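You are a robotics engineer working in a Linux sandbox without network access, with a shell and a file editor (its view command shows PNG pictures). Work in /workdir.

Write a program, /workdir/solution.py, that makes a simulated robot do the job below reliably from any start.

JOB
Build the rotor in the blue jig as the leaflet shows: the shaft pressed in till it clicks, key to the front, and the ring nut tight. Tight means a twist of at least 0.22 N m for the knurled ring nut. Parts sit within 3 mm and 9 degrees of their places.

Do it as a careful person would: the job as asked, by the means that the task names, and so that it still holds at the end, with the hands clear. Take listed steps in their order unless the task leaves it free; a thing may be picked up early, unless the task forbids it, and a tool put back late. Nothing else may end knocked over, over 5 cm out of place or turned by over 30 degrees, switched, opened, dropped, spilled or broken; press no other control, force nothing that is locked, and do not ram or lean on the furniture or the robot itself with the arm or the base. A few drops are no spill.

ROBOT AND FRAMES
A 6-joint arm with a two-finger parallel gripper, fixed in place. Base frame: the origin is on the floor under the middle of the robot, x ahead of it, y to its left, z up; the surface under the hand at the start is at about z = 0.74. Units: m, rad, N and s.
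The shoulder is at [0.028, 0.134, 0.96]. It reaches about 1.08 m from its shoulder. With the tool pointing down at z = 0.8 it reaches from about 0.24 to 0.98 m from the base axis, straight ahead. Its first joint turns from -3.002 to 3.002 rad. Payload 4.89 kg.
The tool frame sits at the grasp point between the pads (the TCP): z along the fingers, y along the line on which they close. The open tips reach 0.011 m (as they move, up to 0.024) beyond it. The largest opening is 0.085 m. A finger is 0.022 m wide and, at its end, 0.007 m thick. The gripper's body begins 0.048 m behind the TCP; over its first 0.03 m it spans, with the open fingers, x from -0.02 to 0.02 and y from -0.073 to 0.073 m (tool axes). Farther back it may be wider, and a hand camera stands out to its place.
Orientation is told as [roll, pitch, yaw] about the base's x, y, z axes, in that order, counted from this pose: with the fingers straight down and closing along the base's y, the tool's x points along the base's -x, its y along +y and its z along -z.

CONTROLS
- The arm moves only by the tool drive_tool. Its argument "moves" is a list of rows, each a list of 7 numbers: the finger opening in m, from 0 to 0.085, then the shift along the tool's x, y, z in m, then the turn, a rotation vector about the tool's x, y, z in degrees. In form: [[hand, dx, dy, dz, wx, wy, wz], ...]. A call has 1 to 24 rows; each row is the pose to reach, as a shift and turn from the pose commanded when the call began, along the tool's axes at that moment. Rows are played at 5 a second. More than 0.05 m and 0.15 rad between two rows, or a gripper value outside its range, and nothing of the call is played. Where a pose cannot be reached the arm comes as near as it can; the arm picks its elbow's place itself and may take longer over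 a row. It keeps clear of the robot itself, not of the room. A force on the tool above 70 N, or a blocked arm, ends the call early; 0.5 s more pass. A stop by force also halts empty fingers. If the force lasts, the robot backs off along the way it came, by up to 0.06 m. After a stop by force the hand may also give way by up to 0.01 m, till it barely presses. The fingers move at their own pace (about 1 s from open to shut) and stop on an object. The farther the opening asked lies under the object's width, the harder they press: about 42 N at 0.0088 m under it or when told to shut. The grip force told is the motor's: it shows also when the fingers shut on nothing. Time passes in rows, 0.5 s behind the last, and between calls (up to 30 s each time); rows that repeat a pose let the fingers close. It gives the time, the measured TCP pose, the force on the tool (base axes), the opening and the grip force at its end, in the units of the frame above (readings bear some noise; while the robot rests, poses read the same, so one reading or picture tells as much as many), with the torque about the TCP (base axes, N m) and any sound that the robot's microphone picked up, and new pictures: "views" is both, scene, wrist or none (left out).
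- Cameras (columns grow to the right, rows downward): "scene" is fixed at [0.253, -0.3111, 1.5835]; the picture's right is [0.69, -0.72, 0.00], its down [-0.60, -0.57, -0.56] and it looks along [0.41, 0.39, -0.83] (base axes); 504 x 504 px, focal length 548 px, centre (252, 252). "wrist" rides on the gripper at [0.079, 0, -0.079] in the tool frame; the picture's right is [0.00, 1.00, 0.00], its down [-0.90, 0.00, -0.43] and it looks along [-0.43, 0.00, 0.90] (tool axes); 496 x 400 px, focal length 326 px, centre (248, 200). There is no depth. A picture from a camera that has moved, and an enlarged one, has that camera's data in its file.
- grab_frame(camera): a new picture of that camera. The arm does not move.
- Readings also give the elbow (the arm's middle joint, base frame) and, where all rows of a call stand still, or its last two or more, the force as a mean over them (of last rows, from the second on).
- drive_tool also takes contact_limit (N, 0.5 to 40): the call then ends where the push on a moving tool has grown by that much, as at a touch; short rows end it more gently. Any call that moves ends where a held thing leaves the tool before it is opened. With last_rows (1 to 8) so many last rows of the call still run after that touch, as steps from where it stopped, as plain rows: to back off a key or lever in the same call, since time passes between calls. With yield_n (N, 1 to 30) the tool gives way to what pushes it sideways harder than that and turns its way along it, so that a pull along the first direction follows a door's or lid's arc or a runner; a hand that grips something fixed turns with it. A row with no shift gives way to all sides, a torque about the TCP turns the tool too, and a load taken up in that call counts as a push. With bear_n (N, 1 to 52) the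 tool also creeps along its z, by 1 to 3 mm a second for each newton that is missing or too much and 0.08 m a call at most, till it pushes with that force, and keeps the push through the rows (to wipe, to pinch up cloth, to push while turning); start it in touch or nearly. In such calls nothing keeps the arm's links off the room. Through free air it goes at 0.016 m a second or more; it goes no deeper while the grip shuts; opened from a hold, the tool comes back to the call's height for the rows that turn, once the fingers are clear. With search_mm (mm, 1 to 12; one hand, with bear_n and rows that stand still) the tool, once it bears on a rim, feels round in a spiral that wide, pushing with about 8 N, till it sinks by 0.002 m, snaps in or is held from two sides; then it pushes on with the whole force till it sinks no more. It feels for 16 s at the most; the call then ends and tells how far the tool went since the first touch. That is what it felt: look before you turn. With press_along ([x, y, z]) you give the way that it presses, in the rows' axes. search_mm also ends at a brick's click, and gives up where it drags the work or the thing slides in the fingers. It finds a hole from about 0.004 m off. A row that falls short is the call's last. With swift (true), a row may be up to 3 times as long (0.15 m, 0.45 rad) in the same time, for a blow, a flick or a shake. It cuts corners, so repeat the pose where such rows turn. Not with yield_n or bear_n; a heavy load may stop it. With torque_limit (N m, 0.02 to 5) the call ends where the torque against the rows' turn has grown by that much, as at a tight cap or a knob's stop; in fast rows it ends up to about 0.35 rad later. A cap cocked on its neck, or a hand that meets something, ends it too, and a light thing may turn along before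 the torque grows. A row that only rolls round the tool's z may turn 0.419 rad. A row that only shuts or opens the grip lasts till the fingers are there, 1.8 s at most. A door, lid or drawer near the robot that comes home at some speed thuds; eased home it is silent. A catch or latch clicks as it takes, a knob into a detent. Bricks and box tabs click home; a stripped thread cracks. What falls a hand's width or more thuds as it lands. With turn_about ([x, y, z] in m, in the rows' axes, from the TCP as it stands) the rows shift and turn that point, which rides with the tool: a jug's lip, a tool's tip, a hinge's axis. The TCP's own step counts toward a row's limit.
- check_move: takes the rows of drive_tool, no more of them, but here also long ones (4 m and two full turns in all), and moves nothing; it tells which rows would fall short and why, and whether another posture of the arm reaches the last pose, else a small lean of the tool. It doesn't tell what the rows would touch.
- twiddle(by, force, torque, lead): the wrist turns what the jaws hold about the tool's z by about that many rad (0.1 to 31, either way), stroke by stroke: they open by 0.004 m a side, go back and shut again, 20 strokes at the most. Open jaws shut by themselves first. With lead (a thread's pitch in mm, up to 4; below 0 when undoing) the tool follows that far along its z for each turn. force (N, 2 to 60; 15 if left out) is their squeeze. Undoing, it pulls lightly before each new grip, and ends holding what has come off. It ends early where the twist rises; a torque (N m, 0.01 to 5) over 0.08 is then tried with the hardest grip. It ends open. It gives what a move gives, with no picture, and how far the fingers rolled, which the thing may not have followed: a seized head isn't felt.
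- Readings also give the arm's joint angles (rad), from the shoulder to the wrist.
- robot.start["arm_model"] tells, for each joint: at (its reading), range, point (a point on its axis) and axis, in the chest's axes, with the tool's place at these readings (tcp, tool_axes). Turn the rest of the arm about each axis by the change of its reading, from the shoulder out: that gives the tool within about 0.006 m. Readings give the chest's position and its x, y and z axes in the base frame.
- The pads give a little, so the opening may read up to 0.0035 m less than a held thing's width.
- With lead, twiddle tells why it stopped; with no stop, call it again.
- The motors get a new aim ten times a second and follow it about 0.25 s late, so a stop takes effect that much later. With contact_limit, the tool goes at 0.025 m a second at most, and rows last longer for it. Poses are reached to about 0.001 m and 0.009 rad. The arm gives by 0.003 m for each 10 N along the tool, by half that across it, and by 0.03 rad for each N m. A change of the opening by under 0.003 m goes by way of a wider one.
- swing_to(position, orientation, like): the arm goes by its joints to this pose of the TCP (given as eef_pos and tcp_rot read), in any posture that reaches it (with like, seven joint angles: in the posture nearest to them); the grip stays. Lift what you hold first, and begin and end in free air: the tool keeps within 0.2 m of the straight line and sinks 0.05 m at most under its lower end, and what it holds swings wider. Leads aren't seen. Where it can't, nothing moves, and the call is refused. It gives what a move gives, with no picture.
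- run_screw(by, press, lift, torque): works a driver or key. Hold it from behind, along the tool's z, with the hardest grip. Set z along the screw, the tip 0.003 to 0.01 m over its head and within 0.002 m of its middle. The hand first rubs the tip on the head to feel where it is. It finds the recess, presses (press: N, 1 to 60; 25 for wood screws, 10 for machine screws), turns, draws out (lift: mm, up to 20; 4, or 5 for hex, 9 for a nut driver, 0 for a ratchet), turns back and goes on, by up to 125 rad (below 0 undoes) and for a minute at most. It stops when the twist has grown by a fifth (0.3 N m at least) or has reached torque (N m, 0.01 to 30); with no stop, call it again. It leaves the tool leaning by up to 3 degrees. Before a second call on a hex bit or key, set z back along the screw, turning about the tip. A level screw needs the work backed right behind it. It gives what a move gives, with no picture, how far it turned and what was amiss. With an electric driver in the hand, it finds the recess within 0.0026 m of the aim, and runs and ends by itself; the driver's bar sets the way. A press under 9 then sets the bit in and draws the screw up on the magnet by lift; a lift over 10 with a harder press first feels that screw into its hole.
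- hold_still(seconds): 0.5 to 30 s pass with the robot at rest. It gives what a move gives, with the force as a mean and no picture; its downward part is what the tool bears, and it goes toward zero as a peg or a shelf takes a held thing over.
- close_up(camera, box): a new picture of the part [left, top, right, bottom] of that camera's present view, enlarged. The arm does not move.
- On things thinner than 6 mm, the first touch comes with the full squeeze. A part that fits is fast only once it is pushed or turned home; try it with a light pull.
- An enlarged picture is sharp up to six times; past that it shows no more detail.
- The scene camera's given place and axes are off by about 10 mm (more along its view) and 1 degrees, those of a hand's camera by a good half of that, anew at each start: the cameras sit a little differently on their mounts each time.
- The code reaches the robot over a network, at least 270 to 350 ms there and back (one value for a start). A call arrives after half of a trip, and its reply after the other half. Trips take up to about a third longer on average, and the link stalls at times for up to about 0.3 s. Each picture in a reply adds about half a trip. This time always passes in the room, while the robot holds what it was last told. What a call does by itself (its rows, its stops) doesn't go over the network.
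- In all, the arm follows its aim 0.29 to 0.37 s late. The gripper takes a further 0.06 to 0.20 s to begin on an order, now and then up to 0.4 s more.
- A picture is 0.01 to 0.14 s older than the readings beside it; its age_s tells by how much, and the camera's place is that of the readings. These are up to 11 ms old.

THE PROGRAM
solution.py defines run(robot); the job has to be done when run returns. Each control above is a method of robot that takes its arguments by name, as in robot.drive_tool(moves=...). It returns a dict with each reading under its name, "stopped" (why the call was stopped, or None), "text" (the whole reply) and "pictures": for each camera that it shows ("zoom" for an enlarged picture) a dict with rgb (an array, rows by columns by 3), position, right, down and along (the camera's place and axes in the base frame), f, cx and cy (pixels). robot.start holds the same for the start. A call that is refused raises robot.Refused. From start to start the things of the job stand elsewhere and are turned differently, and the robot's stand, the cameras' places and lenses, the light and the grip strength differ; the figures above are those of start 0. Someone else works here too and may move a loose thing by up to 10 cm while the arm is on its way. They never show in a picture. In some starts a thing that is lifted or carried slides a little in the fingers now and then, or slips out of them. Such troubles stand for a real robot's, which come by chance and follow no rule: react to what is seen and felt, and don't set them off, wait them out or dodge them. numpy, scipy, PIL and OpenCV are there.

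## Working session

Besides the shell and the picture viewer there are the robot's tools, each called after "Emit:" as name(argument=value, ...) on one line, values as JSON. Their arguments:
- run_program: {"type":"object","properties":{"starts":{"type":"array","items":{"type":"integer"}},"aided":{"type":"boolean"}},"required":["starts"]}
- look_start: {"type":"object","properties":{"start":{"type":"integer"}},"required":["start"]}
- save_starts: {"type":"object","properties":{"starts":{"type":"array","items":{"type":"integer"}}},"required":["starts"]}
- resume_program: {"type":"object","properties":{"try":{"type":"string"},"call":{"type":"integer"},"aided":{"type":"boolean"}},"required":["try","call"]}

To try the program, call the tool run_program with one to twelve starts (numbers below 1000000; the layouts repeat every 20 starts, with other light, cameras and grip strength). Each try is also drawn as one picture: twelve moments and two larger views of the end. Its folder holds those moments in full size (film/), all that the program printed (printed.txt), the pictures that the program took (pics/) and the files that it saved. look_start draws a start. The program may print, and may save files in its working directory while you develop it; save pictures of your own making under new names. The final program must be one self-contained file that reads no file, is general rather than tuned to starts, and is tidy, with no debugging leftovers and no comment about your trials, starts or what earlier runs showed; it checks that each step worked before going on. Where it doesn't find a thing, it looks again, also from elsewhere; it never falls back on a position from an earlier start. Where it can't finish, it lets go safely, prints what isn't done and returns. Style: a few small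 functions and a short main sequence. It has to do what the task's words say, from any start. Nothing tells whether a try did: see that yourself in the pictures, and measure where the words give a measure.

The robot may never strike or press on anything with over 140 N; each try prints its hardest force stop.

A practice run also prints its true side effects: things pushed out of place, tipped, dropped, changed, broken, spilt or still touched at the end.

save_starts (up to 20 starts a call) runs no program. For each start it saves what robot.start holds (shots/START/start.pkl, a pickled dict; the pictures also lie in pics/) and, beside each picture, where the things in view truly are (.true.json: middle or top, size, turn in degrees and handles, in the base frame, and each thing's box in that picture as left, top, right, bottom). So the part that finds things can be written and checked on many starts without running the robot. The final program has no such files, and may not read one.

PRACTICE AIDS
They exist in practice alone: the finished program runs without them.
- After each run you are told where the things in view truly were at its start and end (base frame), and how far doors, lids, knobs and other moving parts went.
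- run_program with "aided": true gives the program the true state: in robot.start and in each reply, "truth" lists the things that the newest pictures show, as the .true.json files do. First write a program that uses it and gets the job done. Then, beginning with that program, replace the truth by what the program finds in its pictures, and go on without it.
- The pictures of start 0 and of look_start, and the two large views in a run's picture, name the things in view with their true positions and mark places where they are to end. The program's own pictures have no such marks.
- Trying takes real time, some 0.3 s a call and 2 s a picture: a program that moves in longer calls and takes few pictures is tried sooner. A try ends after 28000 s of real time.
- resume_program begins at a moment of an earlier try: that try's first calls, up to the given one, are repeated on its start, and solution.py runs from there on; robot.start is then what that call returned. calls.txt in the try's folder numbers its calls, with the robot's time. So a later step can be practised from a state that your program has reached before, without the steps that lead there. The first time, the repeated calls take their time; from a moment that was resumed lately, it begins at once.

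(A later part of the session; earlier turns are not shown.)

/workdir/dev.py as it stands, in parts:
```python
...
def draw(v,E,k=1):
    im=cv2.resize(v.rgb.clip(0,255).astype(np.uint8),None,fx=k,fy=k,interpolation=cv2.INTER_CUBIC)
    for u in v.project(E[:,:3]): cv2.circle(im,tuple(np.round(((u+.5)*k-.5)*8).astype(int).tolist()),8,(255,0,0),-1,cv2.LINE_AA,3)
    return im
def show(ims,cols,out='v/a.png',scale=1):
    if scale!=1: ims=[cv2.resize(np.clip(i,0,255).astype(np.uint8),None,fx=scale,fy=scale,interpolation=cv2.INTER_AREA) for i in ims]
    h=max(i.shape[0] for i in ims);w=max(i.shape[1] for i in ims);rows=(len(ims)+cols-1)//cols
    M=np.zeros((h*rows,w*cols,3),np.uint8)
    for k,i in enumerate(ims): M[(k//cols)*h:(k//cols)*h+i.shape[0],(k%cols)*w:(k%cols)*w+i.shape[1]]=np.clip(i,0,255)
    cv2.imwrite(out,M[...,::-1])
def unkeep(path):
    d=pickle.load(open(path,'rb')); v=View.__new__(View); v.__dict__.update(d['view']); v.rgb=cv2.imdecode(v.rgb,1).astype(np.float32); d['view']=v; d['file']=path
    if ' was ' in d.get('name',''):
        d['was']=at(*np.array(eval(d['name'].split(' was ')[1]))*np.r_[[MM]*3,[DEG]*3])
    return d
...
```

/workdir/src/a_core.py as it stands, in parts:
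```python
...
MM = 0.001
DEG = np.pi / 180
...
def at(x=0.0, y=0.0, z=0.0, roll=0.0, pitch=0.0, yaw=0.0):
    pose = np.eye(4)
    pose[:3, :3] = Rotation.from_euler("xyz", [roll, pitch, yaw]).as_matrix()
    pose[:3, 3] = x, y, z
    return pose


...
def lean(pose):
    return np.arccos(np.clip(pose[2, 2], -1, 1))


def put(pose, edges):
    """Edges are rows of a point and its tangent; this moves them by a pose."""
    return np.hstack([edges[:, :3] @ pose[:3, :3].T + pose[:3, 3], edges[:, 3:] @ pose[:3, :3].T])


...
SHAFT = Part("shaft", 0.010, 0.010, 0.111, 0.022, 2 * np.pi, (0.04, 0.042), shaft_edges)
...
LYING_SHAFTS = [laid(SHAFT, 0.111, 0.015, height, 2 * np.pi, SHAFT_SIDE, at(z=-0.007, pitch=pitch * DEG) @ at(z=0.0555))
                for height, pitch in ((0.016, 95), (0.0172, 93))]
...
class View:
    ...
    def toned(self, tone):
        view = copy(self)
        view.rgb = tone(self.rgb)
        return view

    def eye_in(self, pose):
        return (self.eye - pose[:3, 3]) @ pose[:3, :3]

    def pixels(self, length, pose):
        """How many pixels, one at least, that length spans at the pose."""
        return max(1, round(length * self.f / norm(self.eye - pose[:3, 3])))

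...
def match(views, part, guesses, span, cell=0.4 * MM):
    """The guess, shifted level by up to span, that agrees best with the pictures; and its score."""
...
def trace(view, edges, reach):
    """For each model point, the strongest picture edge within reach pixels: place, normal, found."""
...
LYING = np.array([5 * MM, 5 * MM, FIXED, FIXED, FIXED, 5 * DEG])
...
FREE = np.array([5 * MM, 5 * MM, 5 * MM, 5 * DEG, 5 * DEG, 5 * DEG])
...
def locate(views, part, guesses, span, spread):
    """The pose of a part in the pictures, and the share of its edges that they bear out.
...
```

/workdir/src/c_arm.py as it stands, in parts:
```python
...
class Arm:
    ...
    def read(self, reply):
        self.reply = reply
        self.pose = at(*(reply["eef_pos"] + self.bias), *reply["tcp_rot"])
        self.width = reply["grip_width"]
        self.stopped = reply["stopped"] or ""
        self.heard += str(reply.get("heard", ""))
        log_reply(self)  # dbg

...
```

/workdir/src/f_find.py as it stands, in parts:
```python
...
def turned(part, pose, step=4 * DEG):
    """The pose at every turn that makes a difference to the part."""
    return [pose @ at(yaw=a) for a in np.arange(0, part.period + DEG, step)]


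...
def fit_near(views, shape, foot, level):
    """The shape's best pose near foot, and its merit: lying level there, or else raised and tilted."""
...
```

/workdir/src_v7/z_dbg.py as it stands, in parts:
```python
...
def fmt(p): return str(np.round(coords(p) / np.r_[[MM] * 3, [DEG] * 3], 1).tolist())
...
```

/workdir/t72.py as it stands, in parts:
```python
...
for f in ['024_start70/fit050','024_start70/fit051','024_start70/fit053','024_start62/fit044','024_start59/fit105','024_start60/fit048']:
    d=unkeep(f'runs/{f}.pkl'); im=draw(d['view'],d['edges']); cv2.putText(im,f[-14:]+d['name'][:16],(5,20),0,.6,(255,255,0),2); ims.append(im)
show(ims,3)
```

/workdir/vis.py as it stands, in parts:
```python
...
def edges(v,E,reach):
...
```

Emit:
run_program(starts=[1,4,5,6,7,9,10,11,12,13,16,17], aided=true)

```text
start 1: the program ran to its end; ended at 455 s after 149 calls; force stops 0; side effects: none; picture: runs/029_start1/film.png
truly, at the start (base frame, m): end ring middle [0.549, -0.047, 0.744], turned -9.0 degrees; lamination pack middle [0.655, 0.229, 0.749], turned -118.0 degrees; lamination pack middle [0.799, -0.042, 0.749], turned 71.0 degrees; end ring middle [0.645, -0.228, 0.744], turned -120.0 degrees; magnet block middle [0.74, -0.208, 0.761], turned -90.0 degrees; magnet block middle [0.74, -0.253, 0.761], turned -90.0 degrees; magnet block middle [0.74, -0.298, 0.761], turned -90.0 degrees; magnet block middle [0.74, -0.343, 0.761], turned -90.0 degrees; ball bearing middle [0.589, -0.407, 0.744], turned 72.0 degrees; rotor shaft middle [0.76, 0.11, 0.803], turned -50.0 degrees; knurled ring nut middle [0.522, -0.271, 0.746], turned 108.0 degrees
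truly, at the end (base frame, m): end ring middle [0.549, -0.047, 0.744], turned -9.0 degrees; lamination pack middle [0.655, 0.229, 0.749], turned -118.0 degrees; lamination pack middle [0.799, -0.042, 0.749], turned 71.0 degrees; end ring middle [0.645, -0.228, 0.744], turned -120.0 degrees; magnet block middle [0.74, -0.208, 0.761], turned -90.0 degrees; magnet block middle [0.74, -0.253, 0.761], turned -90.0 degrees; magnet block middle [0.74, -0.298, 0.761], turned -90.0 degrees; magnet block middle [0.74, -0.343, 0.761], turned -90.0 degrees; ball bearing middle [0.589, -0.407, 0.744], turned 72.0 degrees; rotor shaft middle [0.68, -0.06, 0.814], turned -90.0 degrees; knurled ring nut middle [0.522, -0.271, 0.746], turned 108.0 degrees; leaflet middle [0.975, -0.129, 0.873], turned -94.0 degrees
Stopped: SHAFT IS IN. Not done: lower end ring, lower pack, upper pack, magnet 1, magnet 2, magnet 3, magnet 4, upper end ring, ring nut, ball bearing.

start 4: the program ran to its end; ended at 345 s after 128 calls; force stops 0; side effects: none; picture: runs/029_start4/film.png
truly, at the start (base frame, m): end ring middle [0.613, 0.094, 0.744], turned 87.0 degrees; lamination pack middle [0.786, -0.018, 0.749], turned 116.0 degrees; lamination pack middle [0.66, 0.243, 0.749], turned 176.0 degrees; end ring middle [0.579, -0.175, 0.744], turned -95.0 degrees; magnet block middle [0.74, -0.207, 0.761], turned -90.0 degrees; magnet block middle [0.74, -0.252, 0.761], turned -90.0 degrees; magnet block middle [0.74, -0.297, 0.761], turned -90.0 degrees; magnet block middle [0.74, -0.342, 0.761], turned -90.0 degrees; ball bearing middle [0.8, -0.389, 0.744], turned -156.0 degrees; rotor shaft middle [0.76, 0.11, 0.803], turned -50.0 degrees; knurled ring nut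 middle [0.641, -0.348, 0.746], turned 46.0 degrees
truly, at the end (base frame, m): end ring middle [0.613, 0.094, 0.744], turned 87.0 degrees; lamination pack middle [0.786, -0.018, 0.749], turned 116.0 degrees; lamination pack middle [0.66, 0.243, 0.749], turned 176.0 degrees; end ring middle [0.579, -0.175, 0.744], turned -95.0 degrees; magnet block middle [0.74, -0.207, 0.761], turned -90.0 degrees; magnet block middle [0.74, -0.252, 0.761], turned -90.0 degrees; magnet block middle [0.74, -0.297, 0.761], turned -90.0 degrees; magnet block middle [0.74, -0.342, 0.761], turned -90.0 degrees; ball bearing middle [0.8, -0.389, 0.744], turned -156.0 degrees; rotor shaft middle [0.68, -0.06, 0.814], turned -90.0 degrees; knurled ring nut middle [0.641, -0.348, 0.746], turned 46.0 degrees; leaflet middle [1.008, -0.071, 0.873], turned -88.0 degrees
Stopped: SHAFT IS IN. Not done: lower end ring, lower pack, upper pack, magnet 1, magnet 2, magnet 3, magnet 4, upper end ring, ring nut, ball bearing.

start 5: the program ran to its end; ended at 397 s after 135 calls; force stops 0; side effects: none; picture: runs/029_start5/film.png
truly, at the start (base frame, m): end ring middle [0.49, -0.066, 0.744], turned -75.0 degrees; lamination pack middle [0.741, -0.067, 0.749], turned -88.0 degrees; lamination pack middle [0.601, 0.187, 0.749], turned 12.0 degrees; end ring middle [0.539, -0.266, 0.744], turned 152.0 degrees; magnet block middle [0.69, -0.257, 0.761], turned -90.0 degrees; magnet block middle [0.69, -0.302, 0.761], turned -90.0 degrees; magnet block middle [0.69, -0.347, 0.761], turned -90.0 degrees; magnet block middle [0.69, -0.392, 0.761], turned -90.0 degrees; ball bearing middle [0.762, -0.377, 0.744], turned -118.0 degrees; rotor shaft middle [0.71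, 0.06, 0.803], turned -50.0 degrees; knurled ring nut middle [0.634, -0.248, 0.746], turned 87.0 degrees
truly, at the end (base frame, m): end ring middle [0.489, -0.066, 0.744], turned -75.0 degrees; lamination pack middle [0.741, -0.067, 0.749], turned -88.0 degrees; lamination pack middle [0.601, 0.187, 0.749], turned 12.0 degrees; end ring middle [0.539, -0.266, 0.744], turned 152.0 degrees; magnet block middle [0.69, -0.257, 0.761], turned -90.0 degrees; magnet block middle [0.69, -0.302, 0.761], turned -90.0 degrees; magnet block middle [0.69, -0.347, 0.761], turned -90.0 degrees; magnet block middle [0.69, -0.392, 0.761], turned -90.0 degrees; ball bearing middle [0.762, -0.377, 0.744], turned -118.0 degrees; rotor shaft middle [0.63, -0.11, 0.814], turned -90.0 degrees; knurled ring nut middle [0.634, -0.248, 0.746], turned 87.0 degrees; leaflet middle [0.935, 0.004, 0.873], turned -84.0 degrees
Stopped: SHAFT IS IN. Not done: lower end ring, lower pack, upper pack, magnet 1, magnet 2, magnet 3, magnet 4, upper end ring, ring nut, ball bearing.

start 6: the program ran to its end; ended at 935 s after 213 calls; force stops 0; side effects: none; picture: runs/029_start6/film.png
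truly, at the start (base frame, m): end ring middle [0.585, 0.071, 0.744], turned -154.0 degrees; lamination pack middle [0.461, 0.159, 0.749], turned -4.0 degrees; lamination pack middle [0.631, 0.29, 0.749], turned 25.0 degrees; end ring middle [0.499, -0.028, 0.744], turned 87.0 degrees; magnet block middle [0.69, -0.208, 0.761], turned -90.0 degrees; magnet block middle [0.69, -0.253, 0.761], turned -90.0 degrees; magnet block middle [0.69, -0.298, 0.761], turned -90.0 degrees; magnet block middle [0.69, -0.343, 0.761], turned -90.0 degrees; ball bearing middle [0.572, -0.351, 0.744], turned -20.0 degrees; rotor shaft middle [0.71, 0.11, 0.803], turned -50.0 degrees; knurled ring nut middle [0.505, -0.16, 0.746], turned 24.0 degrees
truly, at the end (base frame, m): end ring middle [0.585, 0.071, 0.744], turned -154.0 degrees; lamination pack middle [0.461, 0.159, 0.749], turned -4.0 degrees; lamination pack middle [0.631, 0.29, 0.749], turned 25.0 degrees; end ring middle [0.499, -0.028, 0.744], turned 87.0 degrees; magnet block middle [0.69, -0.208, 0.761], turned -90.0 degrees; magnet block middle [0.69, -0.253, 0.761], turned -90.0 degrees; magnet block middle [0.69, -0.298, 0.761], turned -90.0 degrees; magnet block middle [0.69, -0.343, 0.761], turned -90.0 degrees; ball bearing middle [0.572, -0.351, 0.744], turned -20.0 degrees; rotor shaft middle [0.698, 0.105, 0.807], turned -52.0 degrees; knurled ring nut middle [0.505, -0.16, 0.746], turned 24.0 degrees; leaflet middle [0.851, -0.145, 0.873], turned -93.0 degrees
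Stopped: no shaft was found. Not done: shaft, lower end ring, lower pack, upper pack, magnet 1, magnet 2, magnet 3, magnet 4, upper end ring, ring nut, ball bearing.

start 7: the program ran to its end; ended at 114 s after 55 calls; force stops 0; side effects: none; picture: runs/029_start7/film.png
truly, at the start (base frame, m): end ring middle [0.65, 0.192, 0.744], turned -59.0 degrees; lamination pack middle [0.71, 0.354, 0.749], turned -134.0 degrees; lamination pack middle [0.801, -0.013, 0.749], turned 78.0 degrees; end ring middle [0.587, -0.113, 0.744], turned 156.0 degrees; magnet block middle [0.74, -0.157, 0.761], turned -90.0 degrees; magnet block middle [0.74, -0.202, 0.761], turned -90.0 degrees; magnet block middle [0.74, -0.247, 0.761], turned -90.0 degrees; magnet block middle [0.74, -0.292, 0.761], turned -90.0 degrees; ball bearing middle [0.512, -0.159, 0.744], turned 134.0 degrees; rotor shaft middle [0.76, 0.16, 0.803], turned -50.0 degrees; knurled ring nut middle [0.619, -0.276, 0.746], turned 52.0 degrees
truly, at the end (base frame, m): end ring middle [0.65, 0.192, 0.744], turned -59.0 degrees; lamination pack middle [0.71, 0.354, 0.749], turned -134.0 degrees; lamination pack middle [0.801, -0.013, 0.749], turned 78.0 degrees; end ring middle [0.587, -0.113, 0.744], turned 156.0 degrees; magnet block middle [0.74, -0.157, 0.761], turned -90.0 degrees; magnet block middle [0.74, -0.202, 0.761], turned -90.0 degrees; magnet block middle [0.74, -0.247, 0.761], turned -90.0 degrees; magnet block middle [0.74, -0.292, 0.761], turned -90.0 degrees; ball bearing middle [0.512, -0.159, 0.744], turned 134.0 degrees; rotor shaft middle [0.68, -0.01, 0.814], turned -90.0 degrees; knurled ring nut middle [0.619, -0.276, 0.746], turned 52.0 degrees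; leaflet middle [0.993, 0.045, 0.873], turned -86.0 degrees
Stopped: SHAFT IS IN. Not done: lower end ring, lower pack, upper pack, magnet 1, magnet 2, magnet 3, magnet 4, upper end ring, ring nut, ball bearing.

start 9: the program ran to its end; ended at 400 s after 136 calls; force stops 0; side effects: none; picture: runs/029_start9/film.png
truly, at the start (base frame, m): end ring middle [0.611, 0.18, 0.744], turned -46.0 degrees; lamination pack middle [0.441, -0.082, 0.749], turned -160.0 degrees; lamination pack middle [0.851, 0.327, 0.749], turned 175.0 degrees; end ring middle [0.48, 0.034, 0.744], turned 175.0 degrees; magnet block middle [0.69, -0.158, 0.761], turned -90.0 degrees; magnet block middle [0.69, -0.203, 0.761], turned -90.0 degrees; magnet block middle [0.69, -0.248, 0.761], turned -90.0 degrees; magnet block middle [0.69, -0.293, 0.761], turned -90.0 degrees; ball bearing middle [0.573, -0.115, 0.744], turned 41.0 degrees; rotor shaft middle [0.71, 0.16, 0.803], turned -50.0 degrees; knurled ring nut middle [0.614, -0.248, 0.746], turned 129.0 degrees
truly, at the end (base frame, m): end ring middle [0.61, 0.18, 0.744], turned -46.0 degrees; lamination pack middle [0.441, -0.082, 0.749], turned -160.0 degrees; lamination pack middle [0.851, 0.327, 0.749], turned 175.0 degrees; end ring middle [0.48, 0.034, 0.744], turned 175.0 degrees; magnet block middle [0.69, -0.158, 0.761], turned -90.0 degrees; magnet block middle [0.69, -0.203, 0.761], turned -90.0 degrees; magnet block middle [0.69, -0.248, 0.761], turned -90.0 degrees; magnet block middle [0.69, -0.293, 0.761], turned -90.0 degrees; ball bearing middle [0.573, -0.115, 0.744], turned 41.0 degrees; rotor shaft middle [0.63, -0.01, 0.814], turned -90.0 degrees; knurled ring nut middle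 [0.614, -0.248, 0.746], turned 129.0 degrees; leaflet middle [0.91, 0.033, 0.873], turned -93.0 degrees
Stopped: SHAFT IS IN. Not done: lower end ring, lower pack, upper pack, magnet 1, magnet 2, magnet 3, magnet 4, upper end ring, ring nut, ball bearing.

start 10: the program ran to its end; ended at 533 s after 160 calls; force stops 0; side effects: none; picture: runs/029_start10/film.png
truly, at the start (base frame, m): end ring middle [0.682, 0.244, 0.744], turned 146.0 degrees; lamination pack middle [0.589, 0.214, 0.749], turned -166.0 degrees; lamination pack middle [0.687, 0.469, 0.749], turned -150.0 degrees; end ring middle [0.642, -0.013, 0.744], turned 53.0 degrees; magnet block middle [0.79, -0.058, 0.761], turned -90.0 degrees; magnet block middle [0.79, -0.103, 0.761], turned -90.0 degrees; magnet block middle [0.79, -0.148, 0.761], turned -90.0 degrees; magnet block middle [0.79, -0.193, 0.761], turned -90.0 degrees; ball bearing middle [0.857, -0.317, 0.744], turned -75.0 degrees; rotor shaft middle [0.81, 0.26, 0.803], turned -50.0 degrees; knurled ring nut middle [0.582, -0.138, 0.746], turned 59.0 degrees
truly, at the end (base frame, m): end ring middle [0.682, 0.244, 0.744], turned 146.0 degrees; lamination pack middle [0.589, 0.214, 0.749], turned -166.0 degrees; lamination pack middle [0.687, 0.469, 0.749], turned -150.0 degrees; end ring middle [0.642, -0.013, 0.744], turned 53.0 degrees; magnet block middle [0.79, -0.058, 0.761], turned -90.0 degrees; magnet block middle [0.79, -0.103, 0.761], turned -90.0 degrees; magnet block middle [0.79, -0.148, 0.761], turned -90.0 degrees; magnet block middle [0.79, -0.193, 0.761], turned -90.0 degrees; ball bearing middle [0.857, -0.317, 0.744], turned -75.0 degrees; rotor shaft middle [0.73, 0.09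, 0.814], turned -90.0 degrees; knurled ring nut middle [0.582, -0.138, 0.746], turned 59.0 degrees; leaflet middle [0.981, 0.028, 0.873], turned -85.0 degrees
Stopped: SHAFT IS IN. Not done: lower end ring, lower pack, upper pack, magnet 1, magnet 2, magnet 3, magnet 4, upper end ring, ring nut, ball bearing.

start 11: the program ran to its end; ended at 423 s after 145 calls; force stops 0; side effects: none; picture: runs/029_start11/film.png
truly, at the start (base frame, m): end ring middle [0.651, 0.16, 0.744], turned -92.0 degrees; lamination pack middle [0.518, 0.049, 0.749], turned -68.0 degrees; lamination pack middle [0.524, 0.306, 0.749], turned -54.0 degrees; end ring middle [0.569, -0.154, 0.744], turned -134.0 degrees; magnet block middle [0.74, -0.157, 0.761], turned -90.0 degrees; magnet block middle [0.74, -0.202, 0.761], turned -90.0 degrees; magnet block middle [0.74, -0.247, 0.761], turned -90.0 degrees; magnet block middle [0.74, -0.292, 0.761], turned -90.0 degrees; ball bearing middle [0.754, -0.458, 0.744], turned 15.0 degrees; rotor shaft middle [0.76, 0.16, 0.803], turned -50.0 degrees; knurled ring nut middle [0.667, -0.191, 0.746], turned 45.0 degrees
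truly, at the end (base frame, m): end ring middle [0.651, 0.16, 0.744], turned -92.0 degrees; lamination pack middle [0.518, 0.049, 0.749], turned -68.0 degrees; lamination pack middle [0.524, 0.306, 0.749], turned -54.0 degrees; end ring middle [0.569, -0.154, 0.744], turned -134.0 degrees; magnet block middle [0.74, -0.157, 0.761], turned -90.0 degrees; magnet block middle [0.74, -0.202, 0.761], turned -90.0 degrees; magnet block middle [0.74, -0.247, 0.761], turned -90.0 degrees; magnet block middle [0.74, -0.292, 0.761], turned -90.0 degrees; ball bearing middle [0.754, -0.458, 0.744], turned 15.0 degrees; rotor shaft middle [0.68, -0.01, 0.814], turned -90.0 degrees; knurled ring nut middle [0.667, -0.191, 0.746], turned 45.0 degrees; leaflet middle [0.996, 0.097, 0.873], turned -87.0 degrees
Stopped: SHAFT IS IN. Not done: lower end ring, lower pack, upper pack, magnet 1, magnet 2, magnet 3, magnet 4, upper end ring, ring nut, ball bearing.

start 12: the program ran to its end; ended at 661 s after 217 calls; force stops 0; side effects: none; picture: runs/029_start12/film.png
truly, at the start (base frame, m): end ring middle [0.405, 0.06, 0.744], turned 0.0 degrees; lamination pack middle [0.702, -0.14, 0.749], turned -162.0 degrees; lamination pack middle [0.714, 0.183, 0.749], turned -18.0 degrees; end ring middle [0.415, -0.171, 0.744], turned -53.0 degrees; magnet block middle [0.64, -0.257, 0.761], turned -90.0 degrees; magnet block middle [0.64, -0.302, 0.761], turned -90.0 degrees; magnet block middle [0.64, -0.347, 0.761], turned -90.0 degrees; magnet block middle [0.64, -0.392, 0.761], turned -90.0 degrees; ball bearing middle [0.434, -0.471, 0.744], turned -82.0 degrees; rotor shaft middle [0.66, 0.06, 0.803], turned -50.0 degrees; knurled ring nut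 middle [0.384, -0.335, 0.746], turned 147.0 degrees
truly, at the end (base frame, m): end ring middle [0.405, 0.06, 0.744], turned -1.0 degrees; lamination pack middle [0.702, -0.14, 0.749], turned -162.0 degrees; lamination pack middle [0.714, 0.183, 0.749], turned -18.0 degrees; end ring middle [0.415, -0.171, 0.744], turned -53.0 degrees; magnet block middle [0.64, -0.257, 0.761], turned -90.0 degrees; magnet block middle [0.64, -0.302, 0.761], turned -90.0 degrees; magnet block middle [0.64, -0.347, 0.761], turned -90.0 degrees; magnet block middle [0.64, -0.392, 0.761], turned -90.0 degrees; ball bearing middle [0.434, -0.471, 0.744], turned -82.0 degrees; rotor shaft middle [0.58, -0.11, 0.814], turned -90.0 degrees; knurled ring nut middle [0.384, -0.335, 0.746], turned 147.0 degrees; leaflet middle [0.87, -0.14, 0.873], turned -86.0 degrees
Stopped: SHAFT IS IN. Not done: lower end ring, lower pack, upper pack, magnet 1, magnet 2, magnet 3, magnet 4, upper end ring, ring nut, ball bearing.

start 13: the program ran to its end; ended at 125 s after 61 calls; force stops 0; side effects: none; picture: runs/029_start13/film.png
truly, at the start (base frame, m): end ring middle [0.496, 0.107, 0.744], turned 2.0 degrees; lamination pack middle [0.565, -0.037, 0.749], turned 111.0 degrees; lamination pack middle [0.869, 0.311, 0.749], turned 27.0 degrees; end ring middle [0.542, -0.149, 0.744], turned 50.0 degrees; magnet block middle [0.74, -0.108, 0.761], turned -90.0 degrees; magnet block middle [0.74, -0.153, 0.761], turned -90.0 degrees; magnet block middle [0.74, -0.198, 0.761], turned -90.0 degrees; magnet block middle [0.74, -0.243, 0.761], turned -90.0 degrees; ball bearing middle [0.551, -0.247, 0.744], turned 102.0 degrees; rotor shaft middle [0.76, 0.21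, 0.803], turned -50.0 degrees; knurled ring nut middle [0.68, -0.087, 0.746], turned 100.0 degrees
truly, at the end (base frame, m): end ring middle [0.496, 0.107, 0.744], turned 2.0 degrees; lamination pack middle [0.565, -0.037, 0.749], turned 111.0 degrees; lamination pack middle [0.869, 0.311, 0.749], turned 27.0 degrees; end ring middle [0.542, -0.149, 0.744], turned 50.0 degrees; magnet block middle [0.74, -0.108, 0.761], turned -90.0 degrees; magnet block middle [0.74, -0.153, 0.761], turned -90.0 degrees; magnet block middle [0.74, -0.198, 0.761], turned -90.0 degrees; magnet block middle [0.74, -0.243, 0.761], turned -90.0 degrees; ball bearing middle [0.551, -0.247, 0.744], turned 102.0 degrees; rotor shaft middle [0.68, 0.04, 0.814], turned -90.0 degrees; knurled ring nut middle [0.68, -0.087, 0.746], turned 100.0 degrees; leaflet middle [0.971, -0.086, 0.873], turned -93.0 degrees
Stopped: SHAFT IS IN. Not done: lower end ring, lower pack, upper pack, magnet 1, magnet 2, magnet 3, magnet 4, upper end ring, ring nut, ball bearing.

start 16: the program ran to its end; ended at 118 s after 56 calls; force stops 0; side effects: none; picture: runs/029_start16/film.png
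truly, at the start (base frame, m): end ring middle [0.545, 0.064, 0.744], turned 20.0 degrees; lamination pack middle [0.589, 0.318, 0.749], turned 17.0 degrees; lamination pack middle [0.526, 0.196, 0.749], turned -88.0 degrees; end ring middle [0.61, -0.101, 0.744], turned -27.0 degrees; magnet block middle [0.74, -0.108, 0.761], turned -90.0 degrees; magnet block middle [0.74, -0.153, 0.761], turned -90.0 degrees; magnet block middle [0.74, -0.198, 0.761], turned -90.0 degrees; magnet block middle [0.74, -0.243, 0.761], turned -90.0 degrees; ball bearing middle [0.499, -0.168, 0.744], turned -115.0 degrees; rotor shaft middle [0.76, 0.21, 0.803], turned -50.0 degrees; knurled ring nut middle [0.607, -0.181, 0.746], turned 160.0 degrees
truly, at the end (base frame, m): end ring middle [0.545, 0.064, 0.744], turned 20.0 degrees; lamination pack middle [0.589, 0.318, 0.749], turned 17.0 degrees; lamination pack middle [0.526, 0.196, 0.749], turned -88.0 degrees; end ring middle [0.61, -0.101, 0.744], turned -27.0 degrees; magnet block middle [0.74, -0.108, 0.761], turned -90.0 degrees; magnet block middle [0.74, -0.153, 0.761], turned -90.0 degrees; magnet block middle [0.74, -0.198, 0.761], turned -90.0 degrees; magnet block middle [0.74, -0.243, 0.761], turned -90.0 degrees; ball bearing middle [0.499, -0.168, 0.744], turned -115.0 degrees; rotor shaft middle [0.68, 0.04, 0.814], turned -90.0 degrees; knurled ring nut middle [0.607, -0.181, 0.746], turned 160.0 degrees; leaflet middle [0.981, 0.038, 0.873], turned -87.0 degrees
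Stopped: SHAFT IS IN. Not done: lower end ring, lower pack, upper pack, magnet 1, magnet 2, magnet 3, magnet 4, upper end ring, ring nut, ball bearing.

start 17: the program ran to its end; ended at 265 s after 96 calls; force stops 0; side effects: none; picture: runs/029_start17/film.png
truly, at the start (base frame, m): end ring middle [0.378, 0.194, 0.744], turned -132.0 degrees; lamination pack middle [0.499, 0.393, 0.749], turned -85.0 degrees; lamination pack middle [0.642, 0.078, 0.749], turned -113.0 degrees; end ring middle [0.474, -0.01, 0.744], turned 60.0 degrees; magnet block middle [0.59, -0.058, 0.761], turned -90.0 degrees; magnet block middle [0.59, -0.103, 0.761], turned -90.0 degrees; magnet block middle [0.59, -0.148, 0.761], turned -90.0 degrees; magnet block middle [0.59, -0.193, 0.761], turned -90.0 degrees; ball bearing middle [0.444, -0.161, 0.744], turned -78.0 degrees; rotor shaft middle [0.61, 0.26, 0.803], turned -50.0 degrees; knurled ring nut middle [0.456, -0.087, 0.746], turned -84.0 degrees
truly, at the end (base frame, m): end ring middle [0.378, 0.194, 0.744], turned -132.0 degrees; lamination pack middle [0.499, 0.393, 0.749], turned -85.0 degrees; lamination pack middle [0.642, 0.078, 0.749], turned -113.0 degrees; end ring middle [0.474, -0.01, 0.744], turned 60.0 degrees; magnet block middle [0.59, -0.058, 0.761], turned -90.0 degrees; magnet block middle [0.59, -0.103, 0.761], turned -90.0 degrees; magnet block middle [0.59, -0.148, 0.761], turned -90.0 degrees; magnet block middle [0.59, -0.193, 0.761], turned -90.0 degrees; ball bearing middle [0.444, -0.161, 0.744], turned -78.0 degrees; rotor shaft middle [0.53, 0.09, 0.814], turned -90.0 degrees; knurled ring nut middle [0.456, -0.087, 0.746], turned -84.0 degrees; leaflet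 middle [0.832, 0.061, 0.873], turned -94.0 degrees
Stopped: SHAFT IS IN. Not done: lower end ring, lower pack, upper pack, magnet 1, magnet 2, magnet 3, magnet 4, upper end ring, ring nut, ball bearing.
```

```bash
cd /workdir; grep -E "^(fit|likely|SLIP)" runs/029_start6/log.txt | sed -n 9,50p | cut -c1-230
```

```text
fit009 find shaft: [710.1, 109.6, 857.6, -0.0, -0.0, -139.5] share 0.81 TRUE [710.0, 110.0, 803.0] top 858 yaw -50.0 tilt 0
fit010 near shaft: [710.5, 109.4, 857.6, -0.0, -0.0, -140.0] share 0.80 TRUE [710.0, 110.0, 803.0] top 858 yaw -50.0 tilt 0
SLIPPED
fit011 seated shaft [-2.3, 3.1, 0.5, -0.0, -0.0, -2.4]: [632.5, -63.5, 869.5, 0.0, -0.0, 177.7] share 0.12 TRUE [698.0, 105.0, 807.0] top 864 yaw -52.0 tilt 15
fit012 seated shaft [-6.8, 1.2, 19.7, -21.3, 0.4, 87.5]: [637.0, -61.6, 888.7, -21.3, 0.4, -92.4] share 0.28 TRUE [698.0, 105.0, 807.0] top 864 yaw -52.0 tilt 15
fit013 find shaft: [704.1, 116.5, 857.6, -0.0, -0.0, 135.8] share 0.33 TRUE [698.0, 105.0, 807.0] top 864 yaw -52.0 tilt 15
fit014 find shaft: [704.2, 102.0, 857.6, 0.0, -0.0, -53.6] share 0.38 TRUE [698.0, 105.0, 807.0] top 864 yaw -52.0 tilt 15
fit015 find shaft: [706.3, 102.0, 857.6, -0.0, 0.0, -117.8] share 0.38 TRUE [698.0, 105.0, 807.0] top 864 yaw -52.0 tilt 15
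fit016 find shaft: [714.9, 120.1, 857.6, -0.0, 0.0, 60.8] share 0.28 TRUE [698.0, 105.0, 807.0] top 864 yaw -52.0 tilt 15
fit017 find shaft: [707.5, 110.6, 857.6, -0.0, -0.0, 15.1] share 0.40 TRUE [698.0, 105.0, 807.0] top 864 yaw -52.0 tilt 15
fit018 find shaft: [707.0, 110.2, 857.6, 0.0, 0.0, 122.6] share 0.39 TRUE [698.0, 105.0, 807.0] top 864 yaw -52.0 tilt 15
fit019 find shaft: [704.4, 101.9, 857.6, -0.0, -0.0, -51.8] share 0.45 TRUE [698.0, 105.0, 807.0] top 864 yaw -52.0 tilt 15
fit020 find shaft: [709.7, 100.0, 857.6, -0.0, -0.0, -115.8] share 0.35 TRUE [698.0, 105.0, 807.0] top 864 yaw -52.0 tilt 15
fit021 find shaft: [715.5, 119.5, 857.6, -0.0, 0.0, 59.3] share 0.30 TRUE [698.0, 105.0, 807.0] top 864 yaw -52.0 tilt 15
fit022 find shaft: [707.6, 110.9, 857.6, 0.0, 0.0, 113.1] share 0.42 TRUE [698.0, 105.0, 807.0] top 864 yaw -52.0 tilt 15
likely [[699.0, 68.0], [597.0, -61.0], [582.0, -351.0], [678.0, -319.0], [687.0, -348.0], [677.0, -237.0], [649.0, 276.0], [673.0, -185.0], [618.0, 267.0]]
fit023 inspect shaft level=True posture 0 of [0.48, 0.43, 0.39]: [695.0, 81.4, 756.0, -0.0, -0.0, -89.2] share 0.48 TRUE [698.0, 105.0, 807.0] top 864 yaw -52.0 tilt 15
fit024 inspect shaft level=False posture 0 of [0.48, 0.43, 0.39, 0.4, 0.34, 0.36]: [695.0, 81.4, 756.0, -0.0, -0.0, -89.2] share 0.48 TRUE [698.0, 105.0, 807.0] top 864 yaw -52.0 tilt 15
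fit025 inspect shaft level=True posture 2 of [0.36, 0.37, 0.41]: [612.2, -57.0, 851.0, 0.0, 0.0, -158.7] share 0.41 TRUE [698.0, 105.0, 807.0] top 864 yaw -52.0 tilt 15
fit026 inspect shaft level=False posture 1 of [0.36, 0.37, 0.41, 0.32, 0.47, 0.34]: [591.8, -74.8, 782.5, 3.5, -30.4, 92.7] share 0.47 TRUE [698.0, 105.0, 807.0] top 864 yaw -52.0 tilt 15
fit027 inspect shaft level=True posture 2 of [0.13, 0.1, 0.37]: [568.9, -355.1, 851.0, 0.0, -0.0, 141.7] share 0.37 TRUE [698.0, 105.0, 807.0] top 864 yaw -52.0 tilt 15
fit028 inspect shaft level=False posture 2 of [0.13, 0.1, 0.37, 0.23, 0.31, 0.4]: [561.7, -351.0, 837.2, -2.3, 6.3, 151.6] share 0.40 TRUE [698.0, 105.0, 807.0] top 864 yaw -52.0 tilt 15
fit029 inspect shaft level=True posture 2 of [0.4, 0.41, 0.53]: [681.5, -308.3, 851.0, 0.0, -0.0, 121.8] share 0.53 TRUE [698.0, 105.0, 807.0] top 864 yaw -52.0 tilt 15
fit030 inspect shaft level=False posture 2 of [0.4, 0.41, 0.53, 0.48, 0.34, 0.44]: [681.5, -308.3, 851.0, 0.0, -0.0, 121.8] share 0.53 TRUE [698.0, 105.0, 807.0] top 864 yaw -52.0 tilt 15
fit031 inspect shaft level=True posture 2 of [0.44, 0.45, 0.52]: [683.3, -349.5, 851.0, 0.0, 0.0, 137.0] share 0.52 TRUE [698.0, 105.0, 807.0] top 864 yaw -52.0 tilt 15
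fit032 inspect shaft level=False posture 2 of [0.44, 0.45, 0.52, 0.41, 0.39, 0.0]: [683.3, -349.5, 851.0, 0.0, 0.0, 137.0] share 0.52 TRUE [698.0, 105.0, 807.0] top 864 yaw -52.0 tilt 15
fit033 inspect shaft level=True posture 2 of [0.42, 0.39, 0.47]: [689.0, -250.5, 851.0, -0.0, 0.0, -108.0] share 0.47 TRUE [698.0, 105.0, 807.0] top 864 yaw -52.0 tilt 15
fit034 inspect shaft level=False posture 0 of [0.42, 0.39, 0.47, 0.52, 0.35, 0.44]: [676.0, -242.5, 743.7, 21.1, -27.0, -97.1] share 0.52 TRUE [698.0, 105.0, 807.0] top 864 yaw -52.0 tilt 15
fit035 inspect shaft level=True posture 2 of [0.23, 0.17, 0.29]: [636.0, 289.2, 851.0, 0.0, -0.0, 125.9] share 0.29 TRUE [698.0, 105.0, 807.0] top 864 yaw -52.0 tilt 15
fit036 inspect shaft level=False posture 1 of [0.23, 0.17, 0.29, 0.24, 0.32, 0.3]: [641.6, 283.9, 782.1, 0.5, -53.6, -113.3] share 0.32 TRUE [698.0, 105.0, 807.0] top 864 yaw -52.0 tilt 15
fit037 inspect shaft level=True posture 2 of [0.41, 0.41, 0.46]: [680.0, -195.6, 851.0, 0.0, -0.0, -43.1] share 0.46 TRUE [698.0, 105.0, 807.0] top 864 yaw -52.0 tilt 15
fit038 inspect shaft level=False posture 2 of [0.41, 0.41, 0.46, 0.4, 0.4, 0.38]: [680.0, -195.6, 851.0, 0.0, -0.0, -43.1] share 0.46 TRUE [698.0, 105.0, 807.0] top 864 yaw -52.0 tilt 15
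fit039 inspect shaft level=True posture 2 of [0.19, 0.21, 0.38]: [612.1, 284.5, 851.0, 0.0, 0.0, 173.8] share 0.38 TRUE [698.0, 105.0, 807.0] top 864 yaw -52.0 tilt 15
fit040 inspect shaft level=False posture 2 of [0.19, 0.21, 0.38, 0.18, 0.17, 0.34]: [612.1, 284.5, 851.0, 0.0, 0.0, 173.8] share 0.38 TRUE [698.0, 105.0, 807.0] top 864 yaw -52.0 tilt 15
fit041 find shaft: [704.6, 117.1, 857.6, -0.0, -0.0, 141.7] share 0.30 TRUE [698.0, 105.0, 807.0] top 864 yaw -52.0 tilt 15
fit042 find shaft: [704.9, 102.6, 857.6, -0.0, -0.0, -52.1] share 0.46 TRUE [698.0, 105.0, 807.0] top 864 yaw -52.0 tilt 15
fit043 find shaft: [709.2, 107.1, 857.6, 0.0, -0.0, 3.4] share 0.38 TRUE [698.0, 105.0, 807.0] top 864 yaw -52.0 tilt 15
fit044 find shaft: [714.2, 120.6, 857.6, 0.0, 0.0, 49.5] share 0.33 TRUE [698.0, 105.0, 807.0] top 864 yaw -52.0 tilt 15
fit045 find shaft: [707.6, 111.0, 857.6, 0.0, -0.0, 15.8] share 0.40 TRUE [698.0, 105.0, 807.0] top 864 yaw -52.0 tilt 15
likely [[727.0, 67.0], [593.0, -67.0], [569.0, -353.0], [772.0, 77.0], [483.0, 151.0], [664.0, -52.0], [611.0, 289.0], [595.0, -27.0], [693.0, 92.0]]
fit046 inspect shaft level=True posture 1 of [0.39, 0.41, 0.37]: [722.8, 82.3, 757.2, 0.0, -0.0, -89.3] share 0.41 TRUE [698.0, 105.0, 807.0] top 864 yaw -52.0 tilt 15
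fit047 inspect shaft level=False posture 1 of [0.39, 0.41, 0.37, 0.35, 0.19, 0.34]: [722.8, 82.3, 757.2, 0.0, -0.0, -89.3] share 0.41 TRUE [698.0, 105.0, 807.0] top 864 yaw -52.0 tilt 15
```

```bash
cd /workdir; cat > t92.py <<'E'
exec(open('dev.py').read())
ims=[]
ds=[unkeep(f'runs/029_start6/fit{n:03d}.pkl') for n in (9,13,14,16)]
ims=[d['view'].rgb for d in ds]
a=unkeep('runs/029_start6/fit023.pkl'); b=unkeep('runs/029_start6/side023.pkl'); ims+=[a['view'].rgb,b['view'].rgb]
show(ims,3)
views=[ds[2]['view'],ds[3]['view']]
for foot in [(.71,.11,.74),(.705,.107,.74),(.69,.10,.74)]:
    t=time.time(); pose,m=fit_near(views,SHAFT,np.array(foot),False); print(foot,fmt(pose),m,time.time()-t)
E
python3 t92.py; grep "^things" runs/029_start6/log.txt | cut -c1-330
```

```text
(0.71, 0.11, 0.74) [707.7, 111.7, 839.6, 4.1, -0.3, 18.6] 0.49407407407407405 1.4774343967437744
(0.705, 0.107, 0.74) [706.9, 111.8, 839.7, 3.8, -1.2, 25.6] 0.44910052910052906 2.1984803676605225
(0.69, 0.1, 0.74) [693.5, 114.2, 856.1, 11.7, 1.7, -155.3] 0.50994708994709 2.1616973876953125
things 1 [('lamination pack', [470, 131]), ('lamination pack', [640, 264]), ('end ring', [587, 49]), ('end ring', [501, -51]), ('lamination pack', [719, 88]), ('jig', [631, -84]), ('ring nut', [506, -185]), ('tray', [697, -307]), ('ring nut', [574, -382])]
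things 2 [('jig', [628, -66]), ('ball bearing', [569, -357]), ('stand', [708, 104]), ('tray', [686, -283]), ('end ring', [583, 65]), ('lamination pack', [627, 286]), ('ring nut', [502, -167]), ('end ring', [498, -35]), ('lamination pack', [456, 152]), ('other', [727, 170])]
things 3 [('jig', [632, -59]), ('ball bearing', [574, -350]), ('stand', [713, 112]), ('tray', [691, -275]), ('end ring', [587, 72]), ('lamination pack', [632, 293]), ('ring nut', [507, -159]), ('end ring', [502, -27]), ('lamination pack', [460, 160]), ('other', [732, 179])]
things 4 [('jig', [632, -59]), ('ball bearing', [574, -351]), ('tray', [692, -275]), ('lamination pack', [632, 294]), ('stand', [712, 112]), ('end ring', [588, 73]), ('other', [699, 66]), ('end ring', [502, -27]), ('ring nut', [506, -159]), ('lamination pack', [459, 159])]
things 5 [('jig', [632, -59]), ('ball bearing', [574, -350]), ('tray', [692, -275]), ('lamination pack', [631, 293]), ('stand', [713, 112]), ('other', [699, 68]), ('end ring', [586, 73]), ('end ring', [502, -27]), ('ring nut', [507, -159]), ('lamination pack', [460, 159])]
things 6 [('ball bearing', [573, -350]), ('jig', [632, -59]), ('end ring', [501, -27]), ('ring nut', [506, -159]), ('lamination pack', [633, 293]), ('lamination pack', [461, 159]), ('lamination pack', [587, 73]), ('stand', [713, 112]), ('other', [727, 67])]
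things 7 [('ball bearing', [574, -350]), ('stand', [700, 105]), ('tray', [691, -275]), ('jig', [632, -59]), ('lamination pack', [631, 293]), ('end ring', [587, 72]), ('ring nut', [508, -160])]
```

View /workdir/v/a.png

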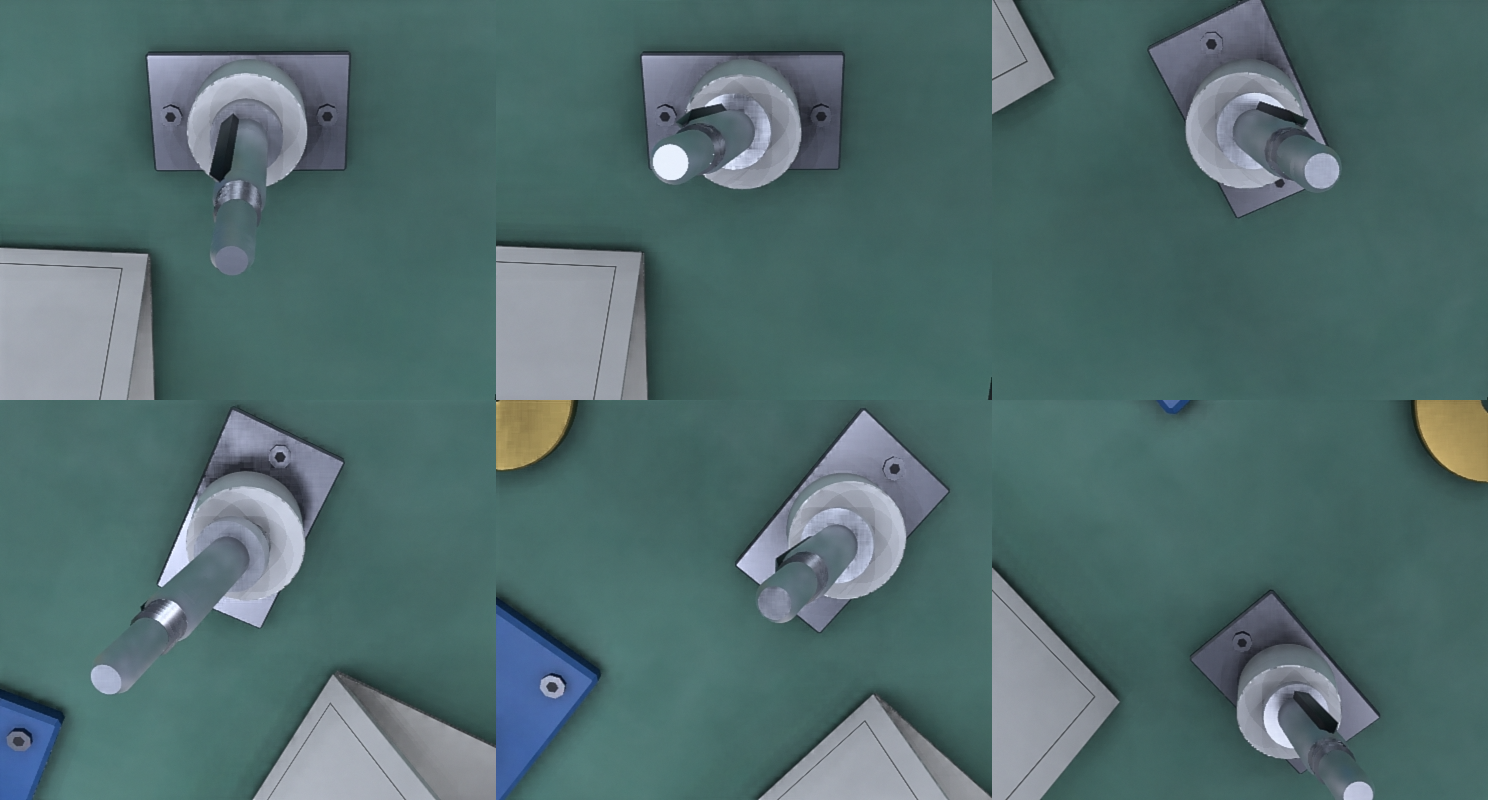

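```bash
cd /workdir; cat > t92.py <<'E'
exec(open('dev.py').read())
def fit_near2(views, shape, foot, level):
    rises, tilts = ([0], np.zeros(1)) if level else (np.arange(0, 0.03, 0.004), np.arange(-32, 33, 8) * DEG)
    slopes, tilts = (tilts, tilts / 4) if shape.name == SHAFT.name else ([0], tilts)
    guesses = [guess @ at(pitch=slope) @ at(z=shape.height) for z, slope in product(rises, slopes)
               for guess in turned(shape, at(*foot) @ at(z=z), 8 * DEG)]
    pose, s = match(views, shape, guesses, 0.015, MM)
    print('   ',fmt(pose),s)
    lifts, rolls = [0] if level else [0, -0.003, 0.003], [0] if shape in LYING_SHAFTS else tilts
    guesses = [pose @ at(z=z, roll=roll, pitch=pitch) for z, roll, pitch in product(lifts, rolls, tilts)]
    pose, s = match(views, shape, guesses, 0.004, 0.7 * MM)
    print('   ',fmt(pose),s)
    pose, share = locate(views, shape._replace(slop=0.6 * MM), turned(shape, pose), 0.0015, LYING if level else FREE)
    backed = [trace(view.toned(shape.tone), put(pose, shape.edges(view.eye_in(pose))), view.pixels(0.5 * MM, pose))[2]
              for view in views]
    merit = (share + np.concatenate(backed).mean()) / 2
    aloft = lean(pose) > 2 * DEG or pose[2, 3] - foot[2] - shape.height > 0.003
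    return pose, merit if level else (merit - 0.08) * aloft
ims=[]
V=lambda f: unkeep(f'runs/{f}.pkl')['view']
for views,shape,foot in [([V('029_start6/fit014'),V('029_start6/fit016')],SHAFT,(.713,.112,.74)),([V('029_start6/fit023'),V('029_start6/side023')],SHAFT,(.713,.112,.74)),
    ([V('028_start4/fit019'),V('028_start4/side019')],LYING_SHAFTS[0],(.668,-.102,.74)),([V('028_start14/fit015'),V('028_start14/side015')],SHAFT,(.808,.159,.74))]:
    t=time.time(); pose,m=fit_near2(views,shape,np.array(foot),False); print(foot,fmt(pose),m,time.time()-t)
    ims+=[draw(v,put(pose,shape.edges(v.eye_in(pose)))) for v in views]
show(ims,4,scale=0.75)
E
python3 t92.py
```

```text
    [686.1, 103.6, 846.7, 0.0, 16.0, -168.0] 1.1861976901636189
    [686.9, 105.2, 843.8, 2.0, 16.0, -168.0] 1.2019280610458694
(0.713, 0.112, 0.74) [687.2, 104.5, 843.2, 8.0, 13.5, -153.5] 0.4738847117794485 7.344324350357056
    [686.0, 99.6, 858.7, 0.0, 16.0, -152.0] 1.2765437134861357
    [685.3, 99.2, 861.6, 0.0, 16.0, -152.0] 1.2988573538541712
(0.713, 0.112, 0.74) [685.0, 98.5, 860.6, 4.1, 14.5, -140.7] 0.7930158730158731 8.210245370864868
    [668.1, -103.4, 781.6, 0.0, 32.0, -96.0] 1.3448409440112779
    [667.4, -105.5, 781.6, 0.0, 32.0, -96.0] 1.3312343056768996
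(0.668, -0.102, 0.74) [668.8, -104.5, 778.5, -1.1, 27.0, -98.3] 0.7381818181818182 7.616143226623535
    [810.0, 160.0, 859.0, 0.0, 0.0, -152.0] 1.348941760361229
    [810.0, 160.7, 856.0, 0.0, 0.0, -152.0] 1.3739229787962859
(0.808, 0.159, 0.74) [809.8, 161.0, 858.3, -0.0, -0.0, -139.7] 0.8624778761061948 10.453630208969116
```

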